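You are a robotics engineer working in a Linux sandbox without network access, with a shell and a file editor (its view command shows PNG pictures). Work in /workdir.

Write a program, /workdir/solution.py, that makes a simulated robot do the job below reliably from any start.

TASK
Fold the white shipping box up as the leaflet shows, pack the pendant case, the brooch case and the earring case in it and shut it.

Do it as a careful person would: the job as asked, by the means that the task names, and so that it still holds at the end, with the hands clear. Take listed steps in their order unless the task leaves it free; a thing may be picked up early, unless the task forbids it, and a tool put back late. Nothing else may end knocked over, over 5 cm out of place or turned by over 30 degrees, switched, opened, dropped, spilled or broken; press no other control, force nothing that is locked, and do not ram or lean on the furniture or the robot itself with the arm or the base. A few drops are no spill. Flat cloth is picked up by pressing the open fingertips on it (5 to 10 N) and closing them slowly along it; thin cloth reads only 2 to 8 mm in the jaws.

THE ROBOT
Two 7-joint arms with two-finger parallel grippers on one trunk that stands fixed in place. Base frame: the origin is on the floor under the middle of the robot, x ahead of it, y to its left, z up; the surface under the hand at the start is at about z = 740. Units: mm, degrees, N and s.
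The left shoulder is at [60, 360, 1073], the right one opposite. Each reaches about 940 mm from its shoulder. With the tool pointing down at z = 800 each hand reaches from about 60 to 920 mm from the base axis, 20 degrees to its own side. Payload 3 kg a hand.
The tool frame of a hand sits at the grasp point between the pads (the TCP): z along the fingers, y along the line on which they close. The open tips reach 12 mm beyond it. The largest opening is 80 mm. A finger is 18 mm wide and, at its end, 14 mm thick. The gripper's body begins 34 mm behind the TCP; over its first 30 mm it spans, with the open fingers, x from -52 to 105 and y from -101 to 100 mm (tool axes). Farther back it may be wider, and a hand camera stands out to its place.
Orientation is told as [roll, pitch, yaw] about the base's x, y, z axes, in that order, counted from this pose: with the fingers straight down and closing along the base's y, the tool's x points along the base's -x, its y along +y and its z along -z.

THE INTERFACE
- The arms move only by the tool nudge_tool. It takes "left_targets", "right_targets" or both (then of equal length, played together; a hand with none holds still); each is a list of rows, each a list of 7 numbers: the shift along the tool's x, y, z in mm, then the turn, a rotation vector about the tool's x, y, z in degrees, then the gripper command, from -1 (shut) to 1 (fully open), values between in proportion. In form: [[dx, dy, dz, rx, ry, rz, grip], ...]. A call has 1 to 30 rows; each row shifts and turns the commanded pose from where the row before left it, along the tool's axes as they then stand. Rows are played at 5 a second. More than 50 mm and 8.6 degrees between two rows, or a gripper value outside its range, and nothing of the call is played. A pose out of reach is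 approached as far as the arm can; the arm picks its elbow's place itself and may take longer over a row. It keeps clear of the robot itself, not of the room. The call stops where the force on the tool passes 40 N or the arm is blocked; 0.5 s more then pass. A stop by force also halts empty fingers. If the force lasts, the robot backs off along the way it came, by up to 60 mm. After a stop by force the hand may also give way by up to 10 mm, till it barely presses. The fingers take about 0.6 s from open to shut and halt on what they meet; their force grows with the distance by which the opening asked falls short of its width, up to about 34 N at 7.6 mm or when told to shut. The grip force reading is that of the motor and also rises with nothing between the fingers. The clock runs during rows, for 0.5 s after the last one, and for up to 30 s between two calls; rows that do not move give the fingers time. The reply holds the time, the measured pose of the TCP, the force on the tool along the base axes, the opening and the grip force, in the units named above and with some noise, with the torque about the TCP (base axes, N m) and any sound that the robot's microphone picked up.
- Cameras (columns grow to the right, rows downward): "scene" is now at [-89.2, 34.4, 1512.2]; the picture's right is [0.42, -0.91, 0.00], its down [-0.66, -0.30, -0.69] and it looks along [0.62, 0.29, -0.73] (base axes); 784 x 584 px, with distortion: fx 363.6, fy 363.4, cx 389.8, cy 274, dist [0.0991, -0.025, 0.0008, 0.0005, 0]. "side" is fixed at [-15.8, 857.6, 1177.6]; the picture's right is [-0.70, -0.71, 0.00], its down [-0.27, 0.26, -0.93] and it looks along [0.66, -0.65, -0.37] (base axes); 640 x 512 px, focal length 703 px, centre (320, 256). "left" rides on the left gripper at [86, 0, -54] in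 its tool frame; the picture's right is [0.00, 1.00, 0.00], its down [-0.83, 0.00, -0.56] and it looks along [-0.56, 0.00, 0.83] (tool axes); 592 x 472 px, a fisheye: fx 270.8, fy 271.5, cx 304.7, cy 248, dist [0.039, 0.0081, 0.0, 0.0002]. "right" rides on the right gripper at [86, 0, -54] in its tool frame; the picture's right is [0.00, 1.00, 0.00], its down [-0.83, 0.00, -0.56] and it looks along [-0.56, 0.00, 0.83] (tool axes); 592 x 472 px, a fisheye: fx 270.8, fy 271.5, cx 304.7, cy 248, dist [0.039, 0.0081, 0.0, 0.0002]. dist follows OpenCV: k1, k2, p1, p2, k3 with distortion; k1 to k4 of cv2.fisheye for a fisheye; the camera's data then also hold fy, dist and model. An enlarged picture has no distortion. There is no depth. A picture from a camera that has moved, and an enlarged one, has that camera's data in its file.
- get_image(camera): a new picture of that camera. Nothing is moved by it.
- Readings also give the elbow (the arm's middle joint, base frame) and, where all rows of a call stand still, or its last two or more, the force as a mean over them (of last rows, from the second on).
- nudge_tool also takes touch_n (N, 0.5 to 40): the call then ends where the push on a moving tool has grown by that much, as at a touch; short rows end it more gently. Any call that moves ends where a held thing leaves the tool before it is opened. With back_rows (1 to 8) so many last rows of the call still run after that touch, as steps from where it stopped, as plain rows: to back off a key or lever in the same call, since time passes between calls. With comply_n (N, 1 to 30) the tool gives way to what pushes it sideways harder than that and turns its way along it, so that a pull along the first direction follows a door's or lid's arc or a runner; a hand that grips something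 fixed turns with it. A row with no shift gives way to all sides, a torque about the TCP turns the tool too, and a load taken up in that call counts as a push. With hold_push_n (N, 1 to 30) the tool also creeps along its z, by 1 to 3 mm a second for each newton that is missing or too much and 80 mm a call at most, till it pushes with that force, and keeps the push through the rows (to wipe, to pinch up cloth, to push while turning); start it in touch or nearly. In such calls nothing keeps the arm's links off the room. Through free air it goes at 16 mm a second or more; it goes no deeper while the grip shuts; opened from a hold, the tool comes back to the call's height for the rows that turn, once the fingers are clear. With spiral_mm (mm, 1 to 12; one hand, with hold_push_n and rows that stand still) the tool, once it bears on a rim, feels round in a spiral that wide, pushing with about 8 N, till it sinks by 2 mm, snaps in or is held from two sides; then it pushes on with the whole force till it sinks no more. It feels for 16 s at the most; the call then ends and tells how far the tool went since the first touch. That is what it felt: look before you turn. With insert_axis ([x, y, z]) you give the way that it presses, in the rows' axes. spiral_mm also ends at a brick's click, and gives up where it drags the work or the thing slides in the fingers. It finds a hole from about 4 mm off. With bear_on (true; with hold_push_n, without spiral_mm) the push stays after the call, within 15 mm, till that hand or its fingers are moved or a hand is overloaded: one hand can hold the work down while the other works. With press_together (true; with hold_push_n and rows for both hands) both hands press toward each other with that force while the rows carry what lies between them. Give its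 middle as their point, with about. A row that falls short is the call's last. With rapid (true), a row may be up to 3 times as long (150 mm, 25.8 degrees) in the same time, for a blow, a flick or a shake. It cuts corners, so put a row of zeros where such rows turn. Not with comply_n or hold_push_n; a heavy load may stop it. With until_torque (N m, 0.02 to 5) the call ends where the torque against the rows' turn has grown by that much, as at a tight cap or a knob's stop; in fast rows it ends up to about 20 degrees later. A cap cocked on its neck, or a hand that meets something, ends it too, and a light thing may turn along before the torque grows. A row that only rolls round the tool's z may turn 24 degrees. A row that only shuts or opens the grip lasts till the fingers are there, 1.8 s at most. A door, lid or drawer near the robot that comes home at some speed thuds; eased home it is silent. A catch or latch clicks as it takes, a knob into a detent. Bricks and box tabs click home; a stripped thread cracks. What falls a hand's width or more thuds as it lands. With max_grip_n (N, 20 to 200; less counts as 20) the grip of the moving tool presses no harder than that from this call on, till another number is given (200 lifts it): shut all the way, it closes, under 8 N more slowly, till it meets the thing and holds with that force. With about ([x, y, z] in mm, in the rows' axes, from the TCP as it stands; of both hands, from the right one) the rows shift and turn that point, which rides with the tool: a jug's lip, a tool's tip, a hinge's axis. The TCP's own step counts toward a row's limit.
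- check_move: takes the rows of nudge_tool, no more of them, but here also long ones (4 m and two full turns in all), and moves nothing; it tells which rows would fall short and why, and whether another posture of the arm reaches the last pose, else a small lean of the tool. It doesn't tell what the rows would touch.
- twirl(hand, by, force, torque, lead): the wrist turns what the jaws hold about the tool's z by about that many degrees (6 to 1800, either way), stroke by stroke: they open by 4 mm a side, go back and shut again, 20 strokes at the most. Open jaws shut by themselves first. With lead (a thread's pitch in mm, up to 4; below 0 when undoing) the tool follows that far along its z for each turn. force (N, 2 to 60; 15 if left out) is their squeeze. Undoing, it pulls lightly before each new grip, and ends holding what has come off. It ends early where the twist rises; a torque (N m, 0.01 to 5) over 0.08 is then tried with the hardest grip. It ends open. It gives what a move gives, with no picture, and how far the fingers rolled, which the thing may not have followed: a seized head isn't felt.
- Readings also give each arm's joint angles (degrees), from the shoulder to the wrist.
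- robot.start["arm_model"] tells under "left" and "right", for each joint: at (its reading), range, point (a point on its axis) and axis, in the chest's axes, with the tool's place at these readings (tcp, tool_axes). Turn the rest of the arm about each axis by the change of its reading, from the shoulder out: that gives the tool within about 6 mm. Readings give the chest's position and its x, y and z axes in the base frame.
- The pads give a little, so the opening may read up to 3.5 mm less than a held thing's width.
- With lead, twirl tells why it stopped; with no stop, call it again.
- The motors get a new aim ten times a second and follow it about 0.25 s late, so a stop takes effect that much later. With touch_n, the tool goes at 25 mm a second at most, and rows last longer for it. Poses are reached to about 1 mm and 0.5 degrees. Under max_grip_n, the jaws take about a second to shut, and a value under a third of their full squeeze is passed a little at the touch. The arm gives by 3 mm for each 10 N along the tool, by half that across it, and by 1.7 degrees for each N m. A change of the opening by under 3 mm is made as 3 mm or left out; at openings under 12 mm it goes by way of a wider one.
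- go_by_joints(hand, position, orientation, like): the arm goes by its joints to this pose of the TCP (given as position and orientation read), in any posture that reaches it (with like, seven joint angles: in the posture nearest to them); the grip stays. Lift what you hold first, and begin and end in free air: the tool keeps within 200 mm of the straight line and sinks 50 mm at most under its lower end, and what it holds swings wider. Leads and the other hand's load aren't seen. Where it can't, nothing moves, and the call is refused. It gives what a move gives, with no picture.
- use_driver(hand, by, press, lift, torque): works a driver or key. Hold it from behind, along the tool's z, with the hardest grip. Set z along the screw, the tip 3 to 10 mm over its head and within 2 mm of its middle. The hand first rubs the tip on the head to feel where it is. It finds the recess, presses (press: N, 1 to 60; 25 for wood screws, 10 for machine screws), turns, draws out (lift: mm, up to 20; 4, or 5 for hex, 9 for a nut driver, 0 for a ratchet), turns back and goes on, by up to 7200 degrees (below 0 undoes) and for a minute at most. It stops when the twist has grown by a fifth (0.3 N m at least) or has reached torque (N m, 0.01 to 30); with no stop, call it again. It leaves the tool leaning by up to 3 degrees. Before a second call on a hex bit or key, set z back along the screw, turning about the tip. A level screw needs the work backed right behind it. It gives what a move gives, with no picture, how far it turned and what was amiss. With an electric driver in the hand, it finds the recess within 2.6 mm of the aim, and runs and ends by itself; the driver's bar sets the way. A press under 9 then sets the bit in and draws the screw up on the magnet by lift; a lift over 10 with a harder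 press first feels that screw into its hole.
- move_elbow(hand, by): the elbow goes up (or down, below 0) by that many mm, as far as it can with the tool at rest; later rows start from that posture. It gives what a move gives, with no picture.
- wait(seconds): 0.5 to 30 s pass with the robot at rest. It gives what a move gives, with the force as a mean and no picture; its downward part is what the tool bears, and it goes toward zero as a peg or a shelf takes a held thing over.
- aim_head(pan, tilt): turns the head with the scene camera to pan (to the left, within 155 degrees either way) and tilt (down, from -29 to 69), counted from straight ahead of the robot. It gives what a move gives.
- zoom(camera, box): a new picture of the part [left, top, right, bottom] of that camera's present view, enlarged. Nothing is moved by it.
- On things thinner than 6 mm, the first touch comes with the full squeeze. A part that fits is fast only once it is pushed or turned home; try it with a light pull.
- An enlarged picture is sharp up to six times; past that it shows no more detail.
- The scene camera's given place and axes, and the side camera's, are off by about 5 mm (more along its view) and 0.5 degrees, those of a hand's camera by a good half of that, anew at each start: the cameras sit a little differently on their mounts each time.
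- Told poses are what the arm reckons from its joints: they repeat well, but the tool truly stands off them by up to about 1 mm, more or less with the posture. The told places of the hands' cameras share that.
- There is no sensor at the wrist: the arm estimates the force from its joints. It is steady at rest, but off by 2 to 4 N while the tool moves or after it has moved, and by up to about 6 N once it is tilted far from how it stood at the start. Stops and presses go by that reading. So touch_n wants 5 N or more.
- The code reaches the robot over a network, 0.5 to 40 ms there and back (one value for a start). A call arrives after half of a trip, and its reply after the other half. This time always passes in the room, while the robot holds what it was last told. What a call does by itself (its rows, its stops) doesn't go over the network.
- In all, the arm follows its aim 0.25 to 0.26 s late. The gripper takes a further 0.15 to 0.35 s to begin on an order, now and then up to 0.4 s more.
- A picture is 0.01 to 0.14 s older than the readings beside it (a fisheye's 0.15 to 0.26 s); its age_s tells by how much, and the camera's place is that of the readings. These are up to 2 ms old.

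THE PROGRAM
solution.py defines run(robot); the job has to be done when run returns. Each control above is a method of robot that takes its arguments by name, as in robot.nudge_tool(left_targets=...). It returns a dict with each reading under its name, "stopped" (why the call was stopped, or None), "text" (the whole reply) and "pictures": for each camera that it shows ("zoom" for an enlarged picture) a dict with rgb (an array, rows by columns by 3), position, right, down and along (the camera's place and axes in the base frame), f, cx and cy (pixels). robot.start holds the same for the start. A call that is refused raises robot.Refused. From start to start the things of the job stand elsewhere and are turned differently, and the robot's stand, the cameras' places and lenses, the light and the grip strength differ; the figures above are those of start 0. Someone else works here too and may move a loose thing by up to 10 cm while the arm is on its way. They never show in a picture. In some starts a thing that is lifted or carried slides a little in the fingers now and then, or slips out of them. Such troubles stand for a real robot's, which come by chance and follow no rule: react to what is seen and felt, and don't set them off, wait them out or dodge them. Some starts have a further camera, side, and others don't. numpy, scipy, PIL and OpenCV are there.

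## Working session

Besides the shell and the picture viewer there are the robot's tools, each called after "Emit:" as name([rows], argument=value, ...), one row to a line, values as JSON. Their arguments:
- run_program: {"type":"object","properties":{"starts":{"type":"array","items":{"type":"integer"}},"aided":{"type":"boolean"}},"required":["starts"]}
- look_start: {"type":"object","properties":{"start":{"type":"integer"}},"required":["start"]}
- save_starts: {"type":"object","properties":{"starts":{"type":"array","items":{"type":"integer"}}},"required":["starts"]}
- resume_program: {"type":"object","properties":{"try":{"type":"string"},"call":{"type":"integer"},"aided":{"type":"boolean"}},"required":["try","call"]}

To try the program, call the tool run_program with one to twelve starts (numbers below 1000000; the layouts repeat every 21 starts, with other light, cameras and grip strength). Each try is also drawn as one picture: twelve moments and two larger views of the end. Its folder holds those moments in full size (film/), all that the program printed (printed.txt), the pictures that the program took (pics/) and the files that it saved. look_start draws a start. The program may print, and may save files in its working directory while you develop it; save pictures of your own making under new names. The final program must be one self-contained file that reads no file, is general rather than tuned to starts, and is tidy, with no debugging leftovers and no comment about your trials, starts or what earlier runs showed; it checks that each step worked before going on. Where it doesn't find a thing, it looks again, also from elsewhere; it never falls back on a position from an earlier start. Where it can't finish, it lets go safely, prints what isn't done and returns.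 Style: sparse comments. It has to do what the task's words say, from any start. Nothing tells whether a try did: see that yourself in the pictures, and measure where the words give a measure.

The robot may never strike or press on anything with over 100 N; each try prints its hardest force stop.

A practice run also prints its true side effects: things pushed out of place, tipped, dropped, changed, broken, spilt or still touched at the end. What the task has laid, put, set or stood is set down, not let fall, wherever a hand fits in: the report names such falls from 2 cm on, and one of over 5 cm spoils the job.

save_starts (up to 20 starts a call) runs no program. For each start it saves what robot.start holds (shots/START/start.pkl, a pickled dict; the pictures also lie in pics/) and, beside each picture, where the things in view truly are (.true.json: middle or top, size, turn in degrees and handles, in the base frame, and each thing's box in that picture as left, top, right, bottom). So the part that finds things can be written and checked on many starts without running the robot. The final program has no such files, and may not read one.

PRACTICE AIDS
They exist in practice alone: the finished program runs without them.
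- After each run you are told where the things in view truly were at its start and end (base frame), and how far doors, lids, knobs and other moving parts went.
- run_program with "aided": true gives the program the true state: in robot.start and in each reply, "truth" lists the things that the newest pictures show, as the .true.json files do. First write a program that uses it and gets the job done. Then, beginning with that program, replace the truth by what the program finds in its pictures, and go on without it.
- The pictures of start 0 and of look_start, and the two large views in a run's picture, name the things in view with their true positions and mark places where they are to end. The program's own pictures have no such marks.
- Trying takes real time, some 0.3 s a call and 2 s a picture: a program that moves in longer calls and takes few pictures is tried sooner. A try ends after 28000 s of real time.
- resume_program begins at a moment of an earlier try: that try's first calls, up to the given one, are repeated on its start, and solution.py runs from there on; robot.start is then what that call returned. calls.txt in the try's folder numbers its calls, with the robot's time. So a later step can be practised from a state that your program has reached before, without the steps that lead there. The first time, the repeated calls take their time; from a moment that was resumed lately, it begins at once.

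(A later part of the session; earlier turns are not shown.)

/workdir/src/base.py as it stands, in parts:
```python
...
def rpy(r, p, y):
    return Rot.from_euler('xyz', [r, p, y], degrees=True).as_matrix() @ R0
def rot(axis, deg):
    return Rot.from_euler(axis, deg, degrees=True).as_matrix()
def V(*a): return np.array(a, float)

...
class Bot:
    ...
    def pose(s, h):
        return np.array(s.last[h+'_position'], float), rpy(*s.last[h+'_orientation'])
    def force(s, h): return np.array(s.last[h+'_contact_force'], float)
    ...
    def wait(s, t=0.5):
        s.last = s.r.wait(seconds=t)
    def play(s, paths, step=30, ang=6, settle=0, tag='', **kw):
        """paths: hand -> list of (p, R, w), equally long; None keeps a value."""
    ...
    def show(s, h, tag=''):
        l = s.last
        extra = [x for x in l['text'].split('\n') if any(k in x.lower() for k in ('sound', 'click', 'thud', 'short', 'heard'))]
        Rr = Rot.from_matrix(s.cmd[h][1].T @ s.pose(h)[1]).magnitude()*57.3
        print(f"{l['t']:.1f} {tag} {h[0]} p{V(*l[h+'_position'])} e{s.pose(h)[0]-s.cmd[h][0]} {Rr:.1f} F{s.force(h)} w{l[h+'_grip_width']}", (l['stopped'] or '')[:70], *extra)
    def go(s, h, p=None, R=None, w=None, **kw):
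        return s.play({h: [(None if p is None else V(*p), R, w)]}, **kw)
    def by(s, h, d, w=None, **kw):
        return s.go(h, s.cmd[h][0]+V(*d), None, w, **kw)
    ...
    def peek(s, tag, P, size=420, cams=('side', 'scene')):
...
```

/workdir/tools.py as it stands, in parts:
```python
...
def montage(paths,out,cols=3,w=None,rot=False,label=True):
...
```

Emit:
resume_program(try="runs/006_start0", call=18, aided=true)

```text
start 0: the program ran to its end; ended at 57 s after 24 calls; force stops 0; side effects: order box is still touched; picture: runs/007_start0/film.png
truly, at the start (base frame, mm): white shipping box middle [670.0, 120.0, 741.0], turned -180.0 degrees; pendant case middle [551.0, 537.0, 756.0], turned 163.0 degrees; white shipping box inside top [670.0, 118.0, 743.0], turned -180.0 degrees; brooch case middle [533.0, 454.0, 756.0], turned 168.0 degrees; earring case middle [516.0, 373.0, 756.0], turned 173.0 degrees; white shipping box right back ear middle [550.0, 25.0, 741.0], turned to 0.0 degrees (shut 90.0, open 0.0); white shipping box right lid wing middle [560.0, -69.0, 741.0], turned to 0.0 degrees (shut 90.0, open 0.0); order board middle [533.0, 454.0, 743.0], turned 168.0 degrees; white shipping box right side middle [549.0, 120.0, 741.0], turned to 0.0 degrees (shut 90.0, open 0.0); white shipping box back wall middle [670.0, 24.0, 741.0], turned to -0.0 degrees (shut 90.0, open 0.0); white shipping box lid middle [670.0, -66.0, 741.0], turned to 0.0 degrees (shut 90.0, open 0.0); white shipping box lid flap middle [670.0, -152.0, 741.0], turned to 0.0 degrees (shut 90.0, open 0.0); white shipping box right front ear middle [549.0, 217.0, 741.0], turned to -0.0 degrees (shut 90.0, open 0.0); white shipping box left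 lid wing middle [780.0, -69.0, 741.0], turned to 0.0 degrees (shut 90.0, open 0.0); white shipping box left back ear middle [790.0, 25.0, 741.0], turned to 0.0 degrees (shut 90.0, open 0.0); white shipping box front wall middle [670.0, 216.0, 741.0], turned to -0.0 degrees (shut 90.0, open 0.0)
truly, at the end (base frame, mm): white shipping box middle [546.0, 51.0, 741.0], turned 180.0 degrees; pendant case middle [551.0, 537.0, 756.0], turned 163.0 degrees; white shipping box inside top [546.0, 49.0, 743.0], turned 180.0 degrees; brooch case middle [533.0, 454.0, 756.0], turned 168.0 degrees; earring case middle [516.0, 373.0, 756.0], turned 173.0 degrees; white shipping box right side middle [425.0, 51.0, 742.0], turned to 0.0 degrees (shut 90.0, open 0.0); white shipping box left side middle [666.0, 51.0, 742.0], turned to 0.0 degrees (shut 90.0, open 0.0); white shipping box right back ear middle [425.0, -44.0, 742.0], turned to 0.0 degrees (shut 90.0, open 0.0); white shipping box right front ear middle [425.0, 149.0, 742.0], turned to 0.0 degrees (shut 90.0, open 0.0); white shipping box left back ear middle [666.0, -44.0, 742.0], turned to 0.0 degrees (shut 90.0, open 0.0); white shipping box back wall middle [546.0, -45.0, 741.0], turned to 0.0 degrees (shut 90.0, open 0.0); white shipping box front wall middle [546.0, 147.0, 741.0], turned to -0.0 degrees (shut 90.0, open 0.0); white shipping box left front ear middle [666.0, 148.0, 742.0], turned to 0.0 degrees (shut 90.0, open 0.0); white shipping box wall top middle [546.0, 174.0, 742.0], turned to 0.0 degrees (shut 90.0, open 0.0); white shipping box inner wall middle [546.0, 201.0, 742.0], turned to -0.0 degrees (shut 90.0, open 0.0); white shipping box right lid wing middle [435.0, -138.0, 742.0], turned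 to 0.0 degrees (shut 90.0, open 0.0)
truly, parts that move: white shipping box right back ear turns from 90 (shut) to 0 (open) degrees: 0 at the start, 0 to 0 on the way, 0 at the end; white shipping box right lid wing turns from 90 (shut) to 0 (open) degrees: 0 at the start, 0 to 0 on the way, 0 at the end; white shipping box right side turns from 90 (shut) to 0 (open) degrees: 0 at the start, 0 to 0 on the way, 0 at the end; white shipping box back wall turns from 90 (shut) to 0 (open) degrees: -0 at the start, -0 to -0 on the way, 0 at the end; white shipping box lid turns from 90 (shut) to 0 (open) degrees: 0 at the start, 0 to 0 on the way, -0 at the end; white shipping box lid flap turns from 90 (shut) to 0 (open) degrees: 0 at the start, 0 to 0 on the way, 0 at the end; white shipping box right front ear turns from 90 (shut) to 0 (open) degrees: -0 at the start, -0 to -0 on the way, 0 at the end; white shipping box left lid wing turns from 90 (shut) to 0 (open) degrees: 0 at the start, 0 to 0 on the way, 0 at the end
27.3  l p[604.3  50.9 801.1] e[-0.7 -0.1  0.5] 0.2 F[2.1 0.4 2.1] w31.0 
28.5  l p[604.3  51.7 760.3] e[-0.7  0.7 -0.3] 0.2 F[ 0.9 -1.4  0.1] w31.0 
30.4  l p[604.9  50.8 755.2] e[-0.1 -0.2  4.6] 0.1 F[-3.9  1.2  8.7] w31.0 
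32.9  r p[385.5  43.4 803. ] e[ 0.5 -7.6  2.4] 0.2 F[-0.3 -0.3 -0.7] w40.1  right hand out of reach, approached as far as the arm can: row 10 (row 10: the arm would meet the other arm; short by 8.0 mm and 0.0 degrees)
34.0  r p[385.4  43.5 759.2] e[ 0.4 -7.5  2.6] 0.3 F[-0.7  0.3  2. ] w40.1 
36.0  r p[385.9  43.3 755.2] e[ 0.9 -7.7  2.9] 0.3 F[-0.7  0.5  0.5] w40.1 
38.4  r p[388.8  43.4 754.7] e[-0.2 -7.6  2.4] 0.2 F[-2.6  0.6 -0.5] w40.1 
39.5  r p[388.8  43.4 754.8] e[-1.2 -7.6  2.5] 0.2 F[-2.7  0.5 -0.6] w40.1 
40.7  r p[388.8  43.4 754.8] e[-2.2 -7.6  2.5] 0.2 F[-2.7  0.4 -0.6] w40.1 
41.8  r p[388.8  43.4 754.8] e[-3.2 -7.6  2.5] 0.2 F[-2.9  0.6 -0.7] w40.1 
42.9  r p[388.8  43.4 754.8] e[-4.2 -7.6  2.5] 0.2 F[-2.8  0.6 -0.6] w40.1 
42.9  l p[605.4  50.5 755.2] e[ 0.4 -0.5  4.6] 0.1 F[-0.9 -1.1  7.6] w31.0 
44.4  r p[388.8  43.4 754.8] e[-4.2 -7.6  0.5] 0.2 F[-2.9  0.6 -0.6] w40.1 
46.1  r p[388.8  43.4 754.8] e[-4.5 -7.6 -2.5] 0.2 F[-2.8  0.6 -0.6] w40.1 
48.3  r p[388.8  43.4 754.8] e[-5.2 -7.6 -7.5] 0.2 F[-2.7  0.6 -0.5] w40.1 
   PEEK lift ([546.0, 51.0, 741.0], 180.0, 0) {'risi': 0.0, 'lesi': 0.0, 'ribaea': 0.0, 'rifrea': 0.0, 'lebaea': 0.0, 'bawa': 0.0, 'frwa': 0.0, 'lefrea': 0.0, 'wato': 0.0, 'inwa': -0.0, 'riliwi': 0.0}
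50.5  r p[388.8  43.4 754.8] e[ -6.6  -7.6 -12.5] 0.2 F[-2.8  0.7 -0.5] w40.1 
52.6  r p[388.8  43.4 754.8] e[ -8.6  -7.6 -17.5] 0.2 F[-2.8  0.4 -0.5] w40.1 
54.7  r p[388.8  43.4 754.8] e[-11.2  -7.6 -22.5] 0.2 F[-2.7  0.5 -0.6] w40.1 
57.1  r p[388.8  43.4 754.8] e[-14.7  -7.6 -27.5] 0.2 F[-2.7  0.5 -0.7] w40.1 
   PEEK lift ([546.0, 51.0, 741.0], 180.0, 0) {'risi': 0.0, 'lesi': 0.0, 'ribaea': 0.0, 'rifrea': 0.0, 'lebaea': 0.0, 'bawa': 0.0, 'frwa': -0.0, 'lefrea': 0.0, 'wato': 0.0, 'inwa': -0.0, 'riliwi': 0.0}
57.1  l p[605.4  50.5 755.2] e[ 0.4 -0.5  4.6] 0.1 F[-0.9 -1.   7.4] w31.0
```

```bash
cd /workdir; ls runs/007_start0/pics runs/007_start0/film | tr '\n' ' '; python3 -c "
from tools import *
montage(sorted(glob.glob('runs/007_start0/pics/*_side.png'))[-1:]+sorted(glob.glob('runs/007_start0/film/*.png'))[-1:]+sorted(glob.glob('runs/007_start0/pics/*zoom.png'))[-2:],'v/a.png',2,640)
"
```

```text
runs/007_start0/film: 00_0s.png 01_7s.png 02_12s.png 03_17s.png 04_27s.png 05_33s.png 06_33s.png 07_38s.png 08_44s.png 09_48s.png 10_55s.png 11_57s.png  runs/007_start0/pics: 022_zoom.json 022_zoom.png 041_side.json 041_side.png 042_zoom.json 042_zoom.png 043_scene.json 043_scene.png 044_zoom.json 044_zoom.png 050_zoom.json 050_zoom.png 051_zoom.json 051_zoom.png 
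```

View /workdir/v/a.png

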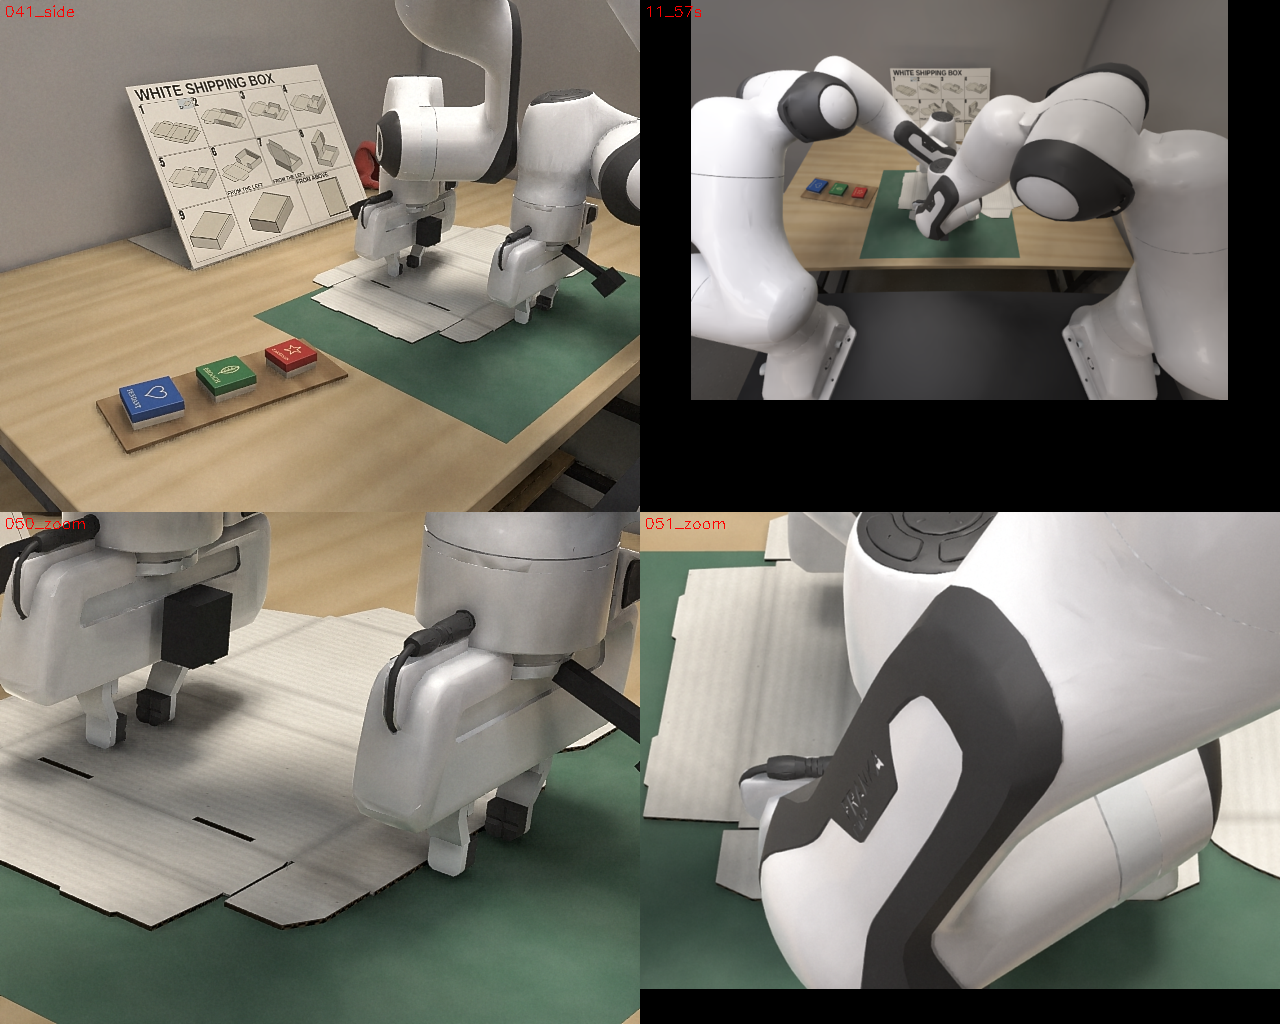

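```bash
cd /workdir; cat > exp.py <<'EOF'
def run(robot):
    b = Bot(robot)
    C = V(545, 51, 740.6)
    P = lambda x,y,z: C+V(x,y,z)
    look = P(-60,0,20)
    RL = rot('x',-40) @ rpy(0,0,90)
    b.play({'left': [(V(560,300,900), rpy(0,0,90), 0), (P(50,20,60), RL, 30)]})
    b.go('left', P(50,20,24), settle=1)
    b.go('left', P(50,20,3+15-5), step=2, settle=2)
    b.go('right', P(-160,-20,60), rpy(0,0,0), 30)
    b.go('right', P(-160,-20,16), settle=1)
    b.go('right', P(-160,-20,11.7), step=1, settle=2)
    for x in (-156,-155,-154,-153,-152):
        b.go('right', P(x,-20,11.7), step=1, settle=2)
    b.show('left')
    for z in (2,5,10):
        b.go('right', P(-152+z*z/96,-20,11.7+z), step=1, settle=2)
    b.peek('lift', look, 350, cams=['side'])
    for z in (15,20,25,30):
        b.go('right', P(-104-np.sqrt(48**2-z*z),-20,11.7+z), step=1, settle=2)
    b.peek('lift', look, 350, cams=['side'])
    b.show('left')
EOF
cat src/base.py exp.py > solution.py
```

```text
(no output)
```

Emit:
resume_program(try="runs/006_start0", call=18, aided=true)

```text
start 0: the program ran to its end; ended at 55 s after 21 calls; force stops 0; side effects: order box is still touched; picture: runs/008_start0/film.png
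truly, at the start (base frame, mm): white shipping box middle [670.0, 120.0, 741.0], turned -180.0 degrees; pendant case middle [551.0, 537.0, 756.0], turned 163.0 degrees; white shipping box inside top [670.0, 118.0, 743.0], turned -180.0 degrees; brooch case middle [533.0, 454.0, 756.0], turned 168.0 degrees; earring case middle [516.0, 373.0, 756.0], turned 173.0 degrees; white shipping box right back ear middle [550.0, 25.0, 741.0], turned to 0.0 degrees (shut 90.0, open 0.0); white shipping box right lid wing middle [560.0, -69.0, 741.0], turned to 0.0 degrees (shut 90.0, open 0.0); order board middle [533.0, 454.0, 743.0], turned 168.0 degrees; white shipping box right side middle [549.0, 120.0, 741.0], turned to 0.0 degrees (shut 90.0, open 0.0); white shipping box back wall middle [670.0, 24.0, 741.0], turned to -0.0 degrees (shut 90.0, open 0.0); white shipping box lid middle [670.0, -66.0, 741.0], turned to 0.0 degrees (shut 90.0, open 0.0); white shipping box lid flap middle [670.0, -152.0, 741.0], turned to 0.0 degrees (shut 90.0, open 0.0); white shipping box right front ear middle [549.0, 217.0, 741.0], turned to -0.0 degrees (shut 90.0, open 0.0); white shipping box left lid wing middle [780.0, -69.0, 741.0], turned to 0.0 degrees (shut 90.0, open 0.0); white shipping box left back ear middle [790.0, 25.0, 741.0], turned to 0.0 degrees (shut 90.0, open 0.0); white shipping box front wall middle [670.0, 216.0, 741.0], turned to -0.0 degrees (shut 90.0, open 0.0)
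truly, at the end (base frame, mm): white shipping box middle [546.0, 51.0, 741.0], turned -180.0 degrees; pendant case middle [551.0, 537.0, 756.0], turned 163.0 degrees; white shipping box inside top [546.0, 49.0, 743.0], turned -180.0 degrees; brooch case middle [533.0, 454.0, 756.0], turned 168.0 degrees; earring case middle [516.0, 373.0, 756.0], turned 173.0 degrees; white shipping box right side middle [425.0, 51.0, 742.0], turned to 1.2 degrees (shut 90.0, open 0.0); white shipping box left side middle [667.0, 51.0, 742.0], turned to 0.0 degrees (shut 90.0, open 0.0); white shipping box right back ear middle [426.0, -44.0, 742.0], turned to 0.0 degrees (shut 90.0, open 0.0); white shipping box front wall middle [546.0, 147.0, 742.0], turned to 0.0 degrees (shut 90.0, open 0.0); white shipping box left front ear middle [666.0, 149.0, 742.0], turned to 0.0 degrees (shut 90.0, open 0.0); white shipping box wall top middle [546.0, 174.0, 742.0], turned to 0.0 degrees (shut 90.0, open 0.0); white shipping box right front ear middle [425.0, 148.0, 742.0], turned to 0.0 degrees (shut 90.0, open 0.0); white shipping box back wall middle [546.0, -45.0, 741.0], turned to 0.0 degrees (shut 90.0, open 0.0); white shipping box left back ear middle [667.0, -44.0, 742.0], turned to 0.0 degrees (shut 90.0, open 0.0); white shipping box inner wall middle [546.0, 201.0, 742.0], turned to -0.0 degrees (shut 90.0, open 0.0); white shipping box right lid wing middle [436.0, -138.0, 742.0], turned to 0.0 degrees (shut 90.0, open 0.0)
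truly, parts that move: white shipping box right back ear turns from 90 (shut) to 0 (open) degrees: 0 at the start, 0 to 0 on the way, 0 at the end; white shipping box right lid wing turns from 90 (shut) to 0 (open) degrees: 0 at the start, 0 to 0 on the way, 0 at the end; white shipping box right side turns from 90 (shut) to 0 (open) degrees: 0 at the start, 0 to 3.2 on the way, 1.2 at the end; white shipping box back wall turns from 90 (shut) to 0 (open) degrees: -0 at the start, -0 to -0 on the way, 0 at the end; white shipping box lid turns from 90 (shut) to 0 (open) degrees: 0 at the start, 0 to 0 on the way, -0 at the end; white shipping box lid flap turns from 90 (shut) to 0 (open) degrees: 0 at the start, 0 to 0 on the way, 0 at the end; white shipping box right front ear turns from 90 (shut) to 0 (open) degrees: -0 at the start, -0 to -0 on the way, 0 at the end; white shipping box left lid wing turns from 90 (shut) to 0 (open) degrees: 0 at the start, 0 to 0 on the way, 0 at the end
25.7  l p[594.9  70.7 800.8] e[-0.1 -0.3  0.2] 0.2 F[-0.1  3.1  0.6] w30.0 
26.8  l p[594.1  71.5 764.1] e[-0.9  0.5 -0.5] 0.2 F[2.5 0.8 2.3] w30.0 
28.9  l p[594.8  71.3 758. ] e[-0.2  0.3  4.4] 0.2 F[-1.9  3.1 14.8] w29.9 
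31.2  r p[385.1  30.7 800.3] e[ 0.1 -0.3 -0.3] 0.2 F[-1.4 -0.1  0.4] w30.0 
32.4  r p[385.2  31.1 756.2] e[ 0.2  0.1 -0.4] 0.2 F[0.2 0.8 0.3] w30.0 
34.3  r p[385.7  30.6 752.6] e[ 0.7 -0.4  0.3] 0.2 F[0.1 0.1 2.6] w30.0 
36.0  r p[388.7  31.1 752.8] e[-0.3  0.1  0.5] 0.2 F[-4.  -0.2  3. ] w30.0 
37.1  r p[390.9  30.9 752.7] e[ 0.9 -0.1  0.4] 0.2 F[-2.4 -0.3  2.2] w30.0 
38.2  r p[390.9  31.1 752.7] e[-0.1  0.1  0.4] 0.2 F[-4.5 -0.5  2.7] w30.0 
39.4  r p[391.8  30.6 752.5] e[-0.2 -0.4  0.2] 0.2 F[-3.6  0.   2.1] w30.0 
40.5  r p[392.1  30.8 752.5] e[-0.9 -0.2  0.2] 0.1 F[-5.8 -0.1  2.8] w29.8 
40.5  l p[595.   71.3 758. ] e[0.  0.3 4.4] 0.2 F[-1.2  2.7 14.2] w29.9 
42.0  r p[392.3  30.6 753.3] e[-0.7 -0.4 -1. ] 0.1 F[-4.   0.8 -1.1] w30.0 
43.7  r p[393.2  30.6 756.2] e[-0.1 -0.4 -1.1] 0.1 F[-3.4  0.8 -1.6] w30.0 
45.9  r p[394.   30.4 761.9] e[-0.  -0.6 -0.4] 0.2 F[-0.1  1.1 -0.7] w30.0 
   PEEK lift ([546.0, 51.0, 741.0], -180.0, 0) {'risi': 1.2, 'lesi': 0.0, 'ribaea': 0.0, 'frwa': 0.0, 'lefrea': 0.0, 'wato': 0.0, 'rifrea': 0.0, 'bawa': 0.0, 'lebaea': 0.0, 'inwa': -0.0, 'riliwi': 0.0}
48.0  r p[396.   30.3 766.7] e[ 0.6 -0.7 -0.6] 0.2 F[-1.4  0.4  0.2] w30.0 
50.1  r p[397.3  30.5 771.4] e[-0.1 -0.5 -0.9] 0.2 F[-1.6  0.5 -1.4] w30.0 
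52.3  r p[400.   30.4 776.1] e[-0.  -0.6 -1.2] 0.2 F[-1.3  0.3 -0.9] w30.0 
54.6  r p[403.1  30.4 781.1] e[-0.4 -0.6 -1.2] 0.2 F[-1.3  0.7 -1. ] w30.0 
   PEEK lift ([546.0, 51.0, 741.0], -180.0, 0) {'risi': 1.2, 'lesi': 0.0, 'ribaea': 0.0, 'frwa': 0.0, 'lefrea': 0.0, 'wato': 0.0, 'rifrea': 0.0, 'bawa': 0.0, 'lebaea': 0.0, 'inwa': -0.0, 'riliwi': 0.0}
54.6  l p[595.8  71.3 758. ] e[0.8 0.3 4.4] 0.3 F[ 0.8  2.1 14.2] w29.9
```

```bash
cd /workdir; cat > exp.py <<'EOF'
def run(robot):
    b = Bot(robot); b.verbose=False
    C = V(545.7, 51, 740.6)
    P = lambda x,y,z: C+V(x,y,z)
    look = P(-60,0,20)
    def ang(tag):
        b.look('side', look, 350)
        th = {t['name'].replace('white shipping box', '').strip(): t for t in b.truth}
        print(tag, 'side', th.get('right side',{}).get('now'), th['']['centre'], th['']['yaw'], th['']['tilt'], 'Fr', b.force('right'), 'Fl', b.force('left'), 'e', b.pose('right')[0]-b.cmd['right'][0])
        return th.get('right side',{}).get('now', 0)
    RL = rot('x',-40) @ rpy(0,0,90)
    b.play({'left': [(V(560,300,900), rpy(0,0,90), 0), (P(50,20,60), RL, 30)]})
    b.go('left', P(50,20,24), settle=1)
    b.go('left', P(50,20,3+15-7), step=2, settle=2)
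    b.go('right', P(-162,-20,60), rpy(0,0,0), 30)
    a = 0
    for pre in (3, 4.5):
        b.go('right', P(-162,-20,16), settle=1)
        b.go('right', P(-162,-20,11.9), step=1, settle=2)
        b.go('right', P(-154+pre,-20,11.9), step=1, settle=2); ang('pre')
        for z in (4,10,18):
            b.go('right', P(-154+pre+z*z/96,-20,11.9+z), step=1, settle=2); a = ang(z)
        b.go('right', P(-162,-20,30), step=2, settle=2); a = ang('free')
        if a > 6: break
    b.wait(5); ang('later')
    if a < 6: return
    b.go('right', P(-162,-20,13), step=3)
    s, c = lambda d: np.sin(np.radians(d)), lambda d: np.cos(np.radians(d))
    z0 = 48*s(a)
    b.play({'right': [(P(-106-(48-pre)*c(t)-1.5*s(t), -20, 13+min(48*s(t)-z0, 28)), None, None) for t in np.arange(a, 60, 3)]}, step=3, settle=2); ang('60')
    for t in (60, 90, 105, 120, 130):
        x = -106-(48*c(t)+1.5*s(t) if t<90 else 29*c(t)/s(t)+1.5/s(t))
        b.go('right', P(x,-20,41), step=3, settle=2); ang(t)
        b.go('right', P(-150,-20,41), step=6, settle=2); ang('  free')
    b.wait(10); ang('later')
    b.wait(30); ang('later')
EOF
cat src/base.py exp.py > solution.py
```

```text
(no output)
```

Emit:
resume_program(try="runs/006_start0", call=18, aided=true)

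```text
start 0: the program ran to its end; ended at 69 s after 31 calls; force stops 0; side effects: order box is still touched; picture: runs/009_start0/film.png
truly, at the start (base frame, mm): white shipping box middle [670.0, 120.0, 741.0], turned -180.0 degrees; pendant case middle [551.0, 537.0, 756.0], turned 163.0 degrees; white shipping box inside top [670.0, 118.0, 743.0], turned -180.0 degrees; brooch case middle [533.0, 454.0, 756.0], turned 168.0 degrees; earring case middle [516.0, 373.0, 756.0], turned 173.0 degrees; white shipping box right back ear middle [550.0, 25.0, 741.0], turned to 0.0 degrees (shut 90.0, open 0.0); white shipping box right lid wing middle [560.0, -69.0, 741.0], turned to 0.0 degrees (shut 90.0, open 0.0); order board middle [533.0, 454.0, 743.0], turned 168.0 degrees; white shipping box right side middle [549.0, 120.0, 741.0], turned to 0.0 degrees (shut 90.0, open 0.0); white shipping box back wall middle [670.0, 24.0, 741.0], turned to -0.0 degrees (shut 90.0, open 0.0); white shipping box lid middle [670.0, -66.0, 741.0], turned to 0.0 degrees (shut 90.0, open 0.0); white shipping box lid flap middle [670.0, -152.0, 741.0], turned to 0.0 degrees (shut 90.0, open 0.0); white shipping box right front ear middle [549.0, 217.0, 741.0], turned to -0.0 degrees (shut 90.0, open 0.0); white shipping box left lid wing middle [780.0, -69.0, 741.0], turned to 0.0 degrees (shut 90.0, open 0.0); white shipping box left back ear middle [790.0, 25.0, 741.0], turned to 0.0 degrees (shut 90.0, open 0.0); white shipping box front wall middle [670.0, 216.0, 741.0], turned to -0.0 degrees (shut 90.0, open 0.0)
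truly, at the end (base frame, mm): white shipping box middle [547.0, 51.0, 741.0], turned -180.0 degrees; pendant case middle [551.0, 537.0, 756.0], turned 163.0 degrees; white shipping box inside top [547.0, 49.0, 743.0], turned -180.0 degrees; brooch case middle [533.0, 454.0, 756.0], turned 168.0 degrees; earring case middle [516.0, 373.0, 756.0], turned 173.0 degrees; white shipping box right side middle [427.0, 50.0, 742.0], turned to 0.7 degrees (shut 90.0, open 0.0); white shipping box left side middle [668.0, 51.0, 742.0], turned to 0.0 degrees (shut 90.0, open 0.0); white shipping box right back ear middle [427.0, -45.0, 742.0], turned to 0.0 degrees (shut 90.0, open 0.0); white shipping box front wall middle [547.0, 147.0, 742.0], turned to 0.0 degrees (shut 90.0, open 0.0); white shipping box left front ear middle [667.0, 149.0, 742.0], turned to 0.0 degrees (shut 90.0, open 0.0); white shipping box wall top middle [547.0, 174.0, 742.0], turned to -0.0 degrees (shut 90.0, open 0.0); white shipping box right front ear middle [426.0, 148.0, 742.0], turned to 0.0 degrees (shut 90.0, open 0.0); white shipping box back wall middle [548.0, -45.0, 741.0], turned to 0.0 degrees (shut 90.0, open 0.0); white shipping box left back ear middle [668.0, -44.0, 742.0], turned to 0.0 degrees (shut 90.0, open 0.0); white shipping box inner wall middle [547.0, 201.0, 742.0], turned to -0.0 degrees (shut 90.0, open 0.0); white shipping box right lid wing middle [438.0, -139.0, 742.0], turned to 0.0 degrees (shut 90.0, open 0.0)
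truly, parts that move: white shipping box right back ear turns from 90 (shut) to 0 (open) degrees: 0 at the start, 0 to 0 on the way, 0 at the end; white shipping box right lid wing turns from 90 (shut) to 0 (open) degrees: 0 at the start, 0 to 0 on the way, 0 at the end; white shipping box right side turns from 90 (shut) to 0 (open) degrees: 0 at the start, 0 to 3.6 on the way, 0.7 at the end; white shipping box back wall turns from 90 (shut) to 0 (open) degrees: -0 at the start, -0 to -0 on the way, 0 at the end; white shipping box lid turns from 90 (shut) to 0 (open) degrees: 0 at the start, 0 to 0 on the way, -0 at the end; white shipping box lid flap turns from 90 (shut) to 0 (open) degrees: 0 at the start, 0 to 0 on the way, 0 at the end; white shipping box right front ear turns from 90 (shut) to 0 (open) degrees: -0 at the start, -0 to -0 on the way, 0 at the end; white shipping box left lid wing turns from 90 (shut) to 0 (open) degrees: 0 at the start, 0 to 0 on the way, 0 at the end
pre side 0.0 [546.0, 51.0, 741.0] 180.0 0 Fr [-5.6 -0.4  0.9] Fl [-3.5  3.1 19.3] e [-1.7 -0.4  0.1]
4 side 2.8 [546.0, 51.0, 741.0] -180.0 0 Fr [-4.2  1.2 -2.2] Fl [-1.6  2.3 19.3] e [-1.6 -0.8 -0.8]
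10 side 1.0 [546.0, 51.0, 741.0] -180.0 0 Fr [-1.4  0.2 -1.2] Fl [-1.7  2.3 19.5] e [-0.4 -0.3  0.3]
18 side 1.0 [546.0, 51.0, 741.0] -180.0 0 Fr [-0.4  0.3 -1.4] Fl [-1.5  2.3 19.3] e [ 0.3 -0.4  0.4]
free side 1.0 [546.0, 51.0, 741.0] -180.0 0 Fr [ 0.8  0.7 -0.5] Fl [-1.4  2.4 19.3] e [0.5 0.1 0.6]
pre side 0.7 [546.0, 51.0, 741.0] -180.0 0 Fr [-7.8 -0.2  2.1] Fl [-0.8  2.1 19. ] e [-2.6 -0.4  0.4]
4 side 3.6 [547.0, 51.0, 741.0] -180.0 0 Fr [-6.8  0.6 -1.2] Fl [ 0.2  1.8 18.8] e [-2.3 -0.8 -1.2]
10 side 0.7 [547.0, 51.0, 741.0] -180.0 0 Fr [-1.3  0.6 -1.4] Fl [ 0.6  1.7 18.8] e [ 0.1 -0.4  0.5]
18 side 0.7 [547.0, 51.0, 741.0] -180.0 0 Fr [-1.5 -0.2 -1.5] Fl [ 0.6  1.7 18.7] e [ 0.7 -0.6  0.2]
free side 0.7 [547.0, 51.0, 741.0] -180.0 0 Fr [ 0.4  0.5 -1.4] Fl [ 0.5  1.4 18.7] e [ 0.  -0.3  0.7]
later side 0.7 [547.0, 51.0, 741.0] -180.0 0 Fr [ 0.2  0.6 -1.4] Fl [ 0.7  1.6 18.6] e [ 0.1 -0.3  0.7]
```

```bash
cd /workdir; cat > exp.py <<'EOF'
def run(robot):
    b = Bot(robot); b.verbose=False
    C = V(545.7, 51, 740.6)
    P = lambda x,y,z: C+V(x,y,z)
    look = P(-60,0,20)
    def ang(tag):
        b.look('side', look, 350)
        th = {t['name'].replace('white shipping box', '').strip(): t for t in b.truth}
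        print(tag, 'side', th.get('right side',{}).get('now'), th['']['centre'], th['']['yaw'], th['']['tilt'], 'Fr', b.force('right'), 'Fl', b.force('left'), 'e', b.pose('right')[0]-b.cmd['right'][0])
        return th.get('right side',{}).get('now', 0)
    RL = rot('x',-40) @ rpy(0,0,90)
    b.play({'left': [(V(560,300,900), rpy(0,0,90), 0), (P(60,30,60), RL, 30)]})
    b.go('left', P(60,30,24), settle=1)
    b.go('left', P(60,30,3+15-7), step=2, settle=2)
    for name, R, w, off in (('back', rpy(0,0,90), 0, -14), ('pad', rot('y',-3.5) @ rpy(0,0,90), 80, 40.7)):
        z0 = 11.9 if name=='back' else 11.9+3.3
        x0 = -145+off
        b.go('right', P(x0-8,-30,60), R, w)
        b.go('right', P(x0-8,-30,z0+4), settle=1)
        b.go('right', P(x0-8,-30,z0), step=1, settle=2); ang(name)
        pre = 3
        b.go('right', P(x0+pre,-30,z0), step=1, settle=2); ang('pre')
        for z in (4,10,18):
            b.go('right', P(x0+pre+z*z/96,-30,z0+z), step=1, settle=2); a = ang(z)
        b.go('right', P(x0-8,-30,z0+18), step=2, settle=2); a = ang('free')
        if a > 6: break
        b.by('right', (0,0,40))
    b.wait(5); ang('later')
    if a < 6: return
    b.by('right', (0,0,50))
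    b.go('right', P(-170,-20,70), rpy(0,0,0), 30)
    b.go('right', P(-162,-20,13), step=6)
    s, c = lambda d: np.sin(np.radians(d)), lambda d: np.cos(np.radians(d))
    z0 = 48*s(a)
    b.play({'right': [(P(-106-(48-pre)*c(t)-1.5*s(t), -20, 13+min(48*s(t)-z0, 28)), None, None) for t in np.arange(a, 60, 3)]}, step=3, settle=2); ang('60')
    for t in (60, 90, 105, 120, 130):
        x = -106-(48*c(t)+1.5*s(t) if t<90 else 29*c(t)/s(t)+1.5/s(t))
        b.go('right', P(x,-20,41), step=3, settle=2); ang(t)
        b.go('right', P(-150,-20,41), step=6, settle=2); ang('  free')
    b.wait(10); ang('later')
    b.wait(30); ang('later')
EOF
cat src/base.py exp.py > solution.py
```

```text
(no output)
```

Emit:
resume_program(try="runs/006_start0", call=18, aided=true)

```text
start 0: the program ran to its end; ended at 72 s after 36 calls; force stops 0; side effects: order box is still touched; picture: runs/010_start0/film.png
truly, at the start (base frame, mm): white shipping box middle [670.0, 120.0, 741.0], turned -180.0 degrees; pendant case middle [551.0, 537.0, 756.0], turned 163.0 degrees; white shipping box inside top [670.0, 118.0, 743.0], turned -180.0 degrees; brooch case middle [533.0, 454.0, 756.0], turned 168.0 degrees; earring case middle [516.0, 373.0, 756.0], turned 173.0 degrees; white shipping box right back ear middle [550.0, 25.0, 741.0], turned to 0.0 degrees (shut 90.0, open 0.0); white shipping box right lid wing middle [560.0, -69.0, 741.0], turned to 0.0 degrees (shut 90.0, open 0.0); order board middle [533.0, 454.0, 743.0], turned 168.0 degrees; white shipping box right side middle [549.0, 120.0, 741.0], turned to 0.0 degrees (shut 90.0, open 0.0); white shipping box back wall middle [670.0, 24.0, 741.0], turned to -0.0 degrees (shut 90.0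, open 0.0); white shipping box lid middle [670.0, -66.0, 741.0], turned to 0.0 degrees (shut 90.0, open 0.0); white shipping box lid flap middle [670.0, -152.0, 741.0], turned to 0.0 degrees (shut 90.0, open 0.0); white shipping box right front ear middle [549.0, 217.0, 741.0], turned to -0.0 degrees (shut 90.0, open 0.0); white shipping box left lid wing middle [780.0, -69.0, 741.0], turned to 0.0 degrees (shut 90.0, open 0.0); white shipping box left back ear middle [790.0, 25.0, 741.0], turned to 0.0 degrees (shut 90.0, open 0.0); white shipping box front wall middle [670.0, 216.0, 741.0], turned to -0.0 degrees (shut 90.0, open 0.0)
truly, at the end (base frame, mm): white shipping box middle [548.0, 51.0, 741.0], turned -179.0 degrees; pendant case middle [551.0, 537.0, 756.0], turned 163.0 degrees; white shipping box inside top [548.0, 49.0, 743.0], turned -179.0 degrees; brooch case middle [533.0, 454.0, 756.0], turned 168.0 degrees; earring case middle [516.0, 373.0, 756.0], turned 173.0 degrees; white shipping box left side middle [669.0, 52.0, 742.0], turned to 0.0 degrees (shut 90.0, open 0.0); white shipping box right side middle [427.0, 50.0, 741.0], turned to 0.0 degrees (shut 90.0, open 0.0); white shipping box front wall middle [547.0, 147.0, 742.0], turned to 0.0 degrees (shut 90.0, open 0.0); white shipping box left front ear middle [668.0, 150.0, 742.0], turned to 0.0 degrees (shut 90.0, open 0.0); white shipping box right back ear middle [429.0, -46.0, 742.0], turned to 0.0 degrees (shut 90.0, open 0.0); white shipping box wall top middle [547.0, 174.0, 742.0], turned to -0.0 degrees (shut 90.0, open 0.0); white shipping box inner wall middle [546.0, 201.0, 742.0], turned to -0.0 degrees (shut 90.0, open 0.0); white shipping box left back ear middle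 [670.0, -43.0, 742.0], turned to 0.0 degrees (shut 90.0, open 0.0); white shipping box back wall middle [549.0, -45.0, 742.0], turned to 0.0 degrees (shut 90.0, open 0.0); white shipping box right front ear middle [426.0, 147.0, 742.0], turned to 0.0 degrees (shut 90.0, open 0.0); white shipping box right lid wing middle [440.0, -139.0, 742.0], turned to 0.0 degrees (shut 90.0, open 0.0)
truly, parts that move: white shipping box right back ear turns from 90 (shut) to 0 (open) degrees: 0 at the start, 0 to 0 on the way, 0 at the end; white shipping box right lid wing turns from 90 (shut) to 0 (open) degrees: 0 at the start, 0 to 0 on the way, 0 at the end; white shipping box right side turns from 90 (shut) to 0 (open) degrees: 0 at the start, 0 to 9.5 on the way, 0 at the end; white shipping box back wall turns from 90 (shut) to 0 (open) degrees: -0 at the start, -0 to -0 on the way, 0 at the end; white shipping box lid turns from 90 (shut) to 0 (open) degrees: 0 at the start, 0 to 0 on the way, -0 at the end; white shipping box lid flap turns from 90 (shut) to 0 (open) degrees: 0 at the start, 0 to 0 on the way, 0 at the end; white shipping box right front ear turns from 90 (shut) to 0 (open) degrees: -0 at the start, -0 to -0 on the way, 0 at the end; white shipping box left lid wing turns from 90 (shut) to 0 (open) degrees: 0 at the start, 0 to 0 on the way, 0 at the end
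back side 0.0 [545.0, 51.0, 741.0] 180.0 0 Fr [-0.8 -0.9  3.6] Fl [-2.3  2.2 20.3] e [-0.1 -0.5  0.2]
pre side -0.0 [545.0, 51.0, 741.0] 180.0 0 Fr [-7.9 -0.5  2.6] Fl [-1.8  2.2 20. ] e [-1.9  0.   0.4]
4 side 1.9 [546.0, 51.0, 741.0] -180.0 0 Fr [-5.2  0.1 -1.6] Fl [-0.9  2.2 19.5] e [-1.3 -0.7 -2.2]
10 side 9.5 [546.0, 51.0, 741.0] -180.0 0 Fr [-3.2 -0.9 -3.3] Fl [-0.4  2.3 19.6] e [-0.8 -0.6 -2. ]
18 side -0.0 [546.0, 51.0, 741.0] -180.0 0 Fr [-1.5  1.  -0.7] Fl [ 0.7  2.  19.2] e [ 0.4 -0.3 -0.2]
free side -0.0 [546.0, 51.0, 741.0] -180.0 0 Fr [ 2.1 -0.7  0.3] Fl [ 0.8  1.8 19.2] e [ 0.7 -0.1 -0.3]
pad side -0.0 [546.0, 51.0, 741.0] -180.0 0 Fr [-0.2  0.6  3.6] Fl [ 0.8  1.8 19.1] e [-0.1 -0.5 -0.5]
pre side -0.0 [546.0, 51.0, 741.0] -180.0 0 Fr [-8.7  0.5  3.9] Fl [ 1.3  1.8 18.8] e [-2.2 -0.4 -0.8]
4 side 2.1 [547.0, 51.0, 741.0] -180.0 0 Fr [-5.4 -1.3 -1.6] Fl [ 2.   1.7 18.7] e [-2.  -1.  -2.8]
10 side 7.8 [547.0, 51.0, 741.0] -180.0 0 Fr [-7.9 -1.8 -3.3] Fl [ 2.3  1.6 18.6] e [-2.3 -0.9 -4. ]
18 side -0.0 [548.0, 51.0, 741.0] -179.0 0 Fr [-0.8  0.5 -2. ] Fl [ 2.4  1.8 18.2] e [-0.1 -0.1 -1.3]
free side -0.0 [548.0, 51.0, 741.0] -179.0 0 Fr [1.1 1.5 0.5] Fl [ 2.6  1.8 18.3] e [-0.2 -0.4 -1.6]
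later side 0.0 [548.0, 51.0, 741.0] -179.0 0 Fr [-0.3  1.1 -1. ] Fl [ 2.2  2.2 18.4] e [ 0.2 -0.1 -1.2]
```

```bash
cd /workdir; cat > exp.py <<'EOF'
def run(robot):
    b = Bot(robot); b.verbose=False
    C = V(545.7, 51, 740.6)
    P = lambda x,y,z: C+V(x,y,z)
    look = P(-130,-10,20)
    def ang(tag):
        b.look('side', look, 170)
        th = {t['name'].replace('white shipping box', '').strip(): t for t in b.truth}
        print(tag, 'side', th.get('right side',{}).get('now'), th.get('right side',{}).get('pivot'), 'Fr', b.force('right'), 'Fl', b.force('left'), 'p', b.pose('right')[0]-C, 'e', b.pose('right')[0]-b.cmd['right'][0], b.last['right_grip_width'])
        return th.get('right side',{}).get('now', 0)
    RL = rot('x',-40) @ rpy(0,0,90)
    b.play({'left': [(V(560,300,900), rpy(0,0,90), 0), (P(20,45,60), RL, 30)]})
    b.go('left', P(20,45,24), settle=1)
    b.go('left', P(20,45,3+15-9), step=2, settle=2)
    for name, R, w, off in (('back', rpy(0,0,90), 0, -14), ('pad', rot('y',-3.5) @ rpy(0,0,90), 80, 40.7)):
        z0 = 11.9 if name=='back' else 11.9+3.3
        x0 = -145+off
        b.go('right', P(x0-8,-30,60), R, w)
        b.go('right', P(x0-8,-30,z0+4), settle=1)
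        b.go('right', P(x0-8,-30,z0), step=1, settle=2); ang(name)
        pre = 6
        b.go('right', P(x0+pre,-30,z0), step=1, settle=2); ang('pre')
        for z in (4,8,11,14,17,20,24,28,32):
            b.go('right', P(x0+pre+48-np.sqrt(48*48-z*z),-30,z0+z), step=1, settle=2); a = ang(z)
            if z > 10 and a < 5: break
        b.go('right', P(x0-8,-30,z0+z), step=2, settle=2); a = ang('free')
        if a > 6: break
        b.by('right', (0,0,40))
EOF
cat src/base.py exp.py > solution.py
```

```text
(no output)
```

Emit:
resume_program(try="runs/006_start0", call=18, aided=true)

```text
start 0: the program ran to its end; ended at 60 s after 30 calls; force stops 0; side effects: order box is still touched; picture: runs/011_start0/film.png
truly, at the start (base frame, mm): white shipping box middle [670.0, 120.0, 741.0], turned -180.0 degrees; pendant case middle [551.0, 537.0, 756.0], turned 163.0 degrees; white shipping box inside top [670.0, 118.0, 743.0], turned -180.0 degrees; brooch case middle [533.0, 454.0, 756.0], turned 168.0 degrees; earring case middle [516.0, 373.0, 756.0], turned 173.0 degrees; white shipping box right back ear middle [550.0, 25.0, 741.0], turned to 0.0 degrees (shut 90.0, open 0.0); white shipping box right lid wing middle [560.0, -69.0, 741.0], turned to 0.0 degrees (shut 90.0, open 0.0); order board middle [533.0, 454.0, 743.0], turned 168.0 degrees; white shipping box right side middle [549.0, 120.0, 741.0], turned to 0.0 degrees (shut 90.0, open 0.0); white shipping box back wall middle [670.0, 24.0, 741.0], turned to -0.0 degrees (shut 90.0, open 0.0); white shipping box lid middle [670.0, -66.0, 741.0], turned to 0.0 degrees (shut 90.0, open 0.0); white shipping box lid flap middle [670.0, -152.0, 741.0], turned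 to 0.0 degrees (shut 90.0, open 0.0); white shipping box right front ear middle [549.0, 217.0, 741.0], turned to -0.0 degrees (shut 90.0, open 0.0); white shipping box left lid wing middle [780.0, -69.0, 741.0], turned to 0.0 degrees (shut 90.0, open 0.0); white shipping box left back ear middle [790.0, 25.0, 741.0], turned to 0.0 degrees (shut 90.0, open 0.0); white shipping box front wall middle [670.0, 216.0, 741.0], turned to -0.0 degrees (shut 90.0, open 0.0)
truly, at the end (base frame, mm): white shipping box middle [549.0, 52.0, 741.0], turned -179.0 degrees; pendant case middle [551.0, 537.0, 756.0], turned 163.0 degrees; white shipping box inside top [549.0, 50.0, 743.0], turned -179.0 degrees; brooch case middle [533.0, 454.0, 756.0], turned 168.0 degrees; earring case middle [516.0, 373.0, 756.0], turned 173.0 degrees; white shipping box front wall middle [548.0, 148.0, 742.0], turned to 0.0 degrees (shut 90.0, open 0.0); white shipping box right side middle [429.0, 51.0, 748.0], turned to 14.5 degrees (shut 90.0, open 0.0); white shipping box wall top middle [547.0, 175.0, 742.0], turned to 0.0 degrees (shut 90.0, open 0.0); white shipping box right back ear middle [430.0, -45.0, 747.0], turned to 0.0 degrees (shut 90.0, open 0.0); white shipping box inner wall middle [547.0, 202.0, 742.0], turned to -0.0 degrees (shut 90.0, open 0.0); white shipping box left side middle [669.0, 53.0, 742.0], turned to 0.0 degrees (shut 90.0, open 0.0); white shipping box left front ear middle [668.0, 151.0, 742.0], turned to 0.0 degrees (shut 90.0, open 0.0); white shipping box right front ear middle [428.0, 148.0, 748.0], turned to 0.0 degrees (shut 90.0, open 0.0); white shipping box back wall middle [550.0, -44.0, 742.0], turned to 0.0 degrees (shut 90.0, open 0.0); white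 shipping box left back ear middle [670.0, -42.0, 742.0], turned to 0.0 degrees (shut 90.0, open 0.0); white shipping box right lid wing middle [441.0, -138.0, 742.0], turned to 0.0 degrees (shut 90.0, open 0.0)
truly, parts that move: white shipping box right back ear turns from 90 (shut) to 0 (open) degrees: 0 at the start, 0 to 0 on the way, 0 at the end; white shipping box right lid wing turns from 90 (shut) to 0 (open) degrees: 0 at the start, 0 to 0 on the way, 0 at the end; white shipping box right side turns from 90 (shut) to 0 (open) degrees: 0 at the start, 0 to 38.1 on the way, 14.5 at the end; white shipping box back wall turns from 90 (shut) to 0 (open) degrees: -0 at the start, -0 to -0 on the way, 0 at the end; white shipping box lid turns from 90 (shut) to 0 (open) degrees: 0 at the start, 0 to 0 on the way, -0 at the end; white shipping box lid flap turns from 90 (shut) to 0 (open) degrees: 0 at the start, 0 to 0 on the way, 0 at the end; white shipping box right front ear turns from 90 (shut) to 0 (open) degrees: -0 at the start, -0 to -0 on the way, 0 at the end; white shipping box left lid wing turns from 90 (shut) to 0 (open) degrees: 0 at the start, 0 to 0 on the way, 0 at the end
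back side 0.0 [449.0, 51.0, 741.0] Fr [-0.3 -0.5  4.3] Fl [-3.5  2.1 25.1] p [-166.9  -30.4   11.9] e [ 0.1 -0.4  0. ] 0.0
pre side -0.0 [449.0, 51.0, 741.0] Fr [-12.4  -1.7   4.9] Fl [-1.1  1.6 22.9] p [-156.9  -30.    12.1] e [-3.9  0.   0.2] 0.0
4 side 2.0 [451.0, 51.0, 741.0] Fr [-7.9  0.5 -1.2] Fl [-0.4  2.2 22.7] p [-155.6  -30.5   13.7] e [-2.8 -0.5 -2.2] 0.0
8 side 6.0 [451.0, 51.0, 741.0] Fr [-7.2 -1.  -1.9] Fl [ 0.   2.1 22.6] p [-154.7  -30.5   17. ] e [-2.4 -0.5 -2.9] 0.0
11 side 9.8 [451.0, 51.0, 741.0] Fr [-7.6 -1.3 -2.2] Fl [ 0.   1.9 22.5] p [-154.2  -30.8   20.4] e [-2.5 -0.8 -2.5] 0.0
14 side 12.5 [451.0, 51.0, 741.0] Fr [-7.4 -0.9 -3.2] Fl [ 0.1  2.2 22.5] p [-153.9  -30.7   22.4] e [-3.  -0.7 -3.5] 0.0
17 side 15.7 [452.0, 51.0, 741.0] Fr [-5.4 -1.3 -3. ] Fl [ 1.3  1.7 22.1] p [-152.4  -30.9   25.3] e [-2.5 -0.9 -3.6] 0.0
20 side 19.2 [452.0, 51.0, 741.0] Fr [-7.5 -1.5 -3.2] Fl [ 1.6  1.8 21.8] p [-151.1  -30.8   27.9] e [-2.5 -0.8 -4. ] 0.0
24 side 24.4 [452.0, 51.0, 741.0] Fr [-7.9 -0.9 -2.7] Fl [ 1.6  1.7 21.7] p [-149.7  -30.7   32.1] e [-3.1 -0.7 -3.8] 0.0
28 side 30.7 [452.0, 51.0, 741.0] Fr [-9.2 -1.7 -1.8] Fl [ 1.8  1.6 21.7] p [-147.1  -30.7   36.7] e [-3.1 -0.7 -3.2] 0.0
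32 side 38.1 [452.0, 51.0, 741.0] Fr [-8.9 -1.9 -0.1] Fl [ 2.   1.6 21.6] p [-143.9  -30.8   41.9] e [-3.1 -0.8 -2. ] 0.0
free side 14.5 [452.0, 51.0, 741.0] Fr [ 0.1 -0.3  0.1] Fl [ 1.7  1.7 22. ] p [-167.3  -30.6   42.3] e [-0.3 -0.6 -1.6] 0.0
```

```bash
cd /workdir; tail -3 runs/011_start0/calls.txt; cat > exp.py <<'EOF'
def run(robot):
    b = Bot(robot); b.verbose=False
    C = V(549, 52, 740.6)
    P = lambda x,y,z: C+V(x,y,z)
    look = P(-100,-10,20)
    def ang(tag):
        b.look('side', look, 300)
        th = {t['name'].replace('white shipping box', '').strip(): t for t in b.truth}
        print(tag, 'side', th.get('right side',{}).get('now'), th.get('right side',{}).get('pivot'), 'Fr', b.force('right'), 'p', b.pose('right')[0]-C, 'e', b.pose('right')[0]-b.cmd['right'][0], b.last['text'].count('reach'))
        return th.get('right side',{}).get('now', 0)
    s, c = lambda d: np.sin(np.radians(d)), lambda d: np.cos(np.radians(d))
    b.wait(10); ang('later')
    b.go('right', P(-172,-30,13.5), step=6)
    a = 14.5; z0 = 48*s(a)
    b.play({'right': [(P(-111-(48-2)*c(t)-1.5*s(t), -30, 13.5+min(48*s(t)-z0, 26)), None, None) for t in np.arange(a, 61, 3)]}, step=3, settle=2); ang('60')
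    b.go('right', P(-160,-30,39), step=6, settle=2); ang('  free')
    b.go('right', P(-160,-30,39), rot('y',-10) @ rpy(0,0,90))
    for t in (75, 90, 105):
        x = -111-(48*c(t)+1.5*s(t) if t<90 else 27*c(t)/s(t)+1.5/s(t))
        b.go('right', P(x,-30,39), step=3, settle=2); ang(t)
        b.go('right', P(-160,-30,39), step=6, settle=2); ang('  free')
    b.go('right', P(-150,-20,45), rot('y',-15) @ rpy(0,0,0), 20)
    for t in (105, 115, 125, 135):
        x = -97-12-(29*c(t)/s(t)+1.5/s(t))
        b.go('right', P(x,-20,39), step=3, settle=2); ang(t)
        b.go('right', P(-135,-20,39), step=6, settle=2); ang('  free')
    b.wait(10); ang('later')
    b.wait(30); ang('later')
    b.go('right', P(x,-20,39), step=3, settle=2); ang(t)
    b.wait(20); ang('held')
    b.go('right', P(-135,-20,39), step=6, settle=2); ang('  free')
EOF
cat src/base.py exp.py > solution.py
```

```text
46 56.3 s zoom
47 60.0 s nudge_tool
48 60.1 s zoom
```

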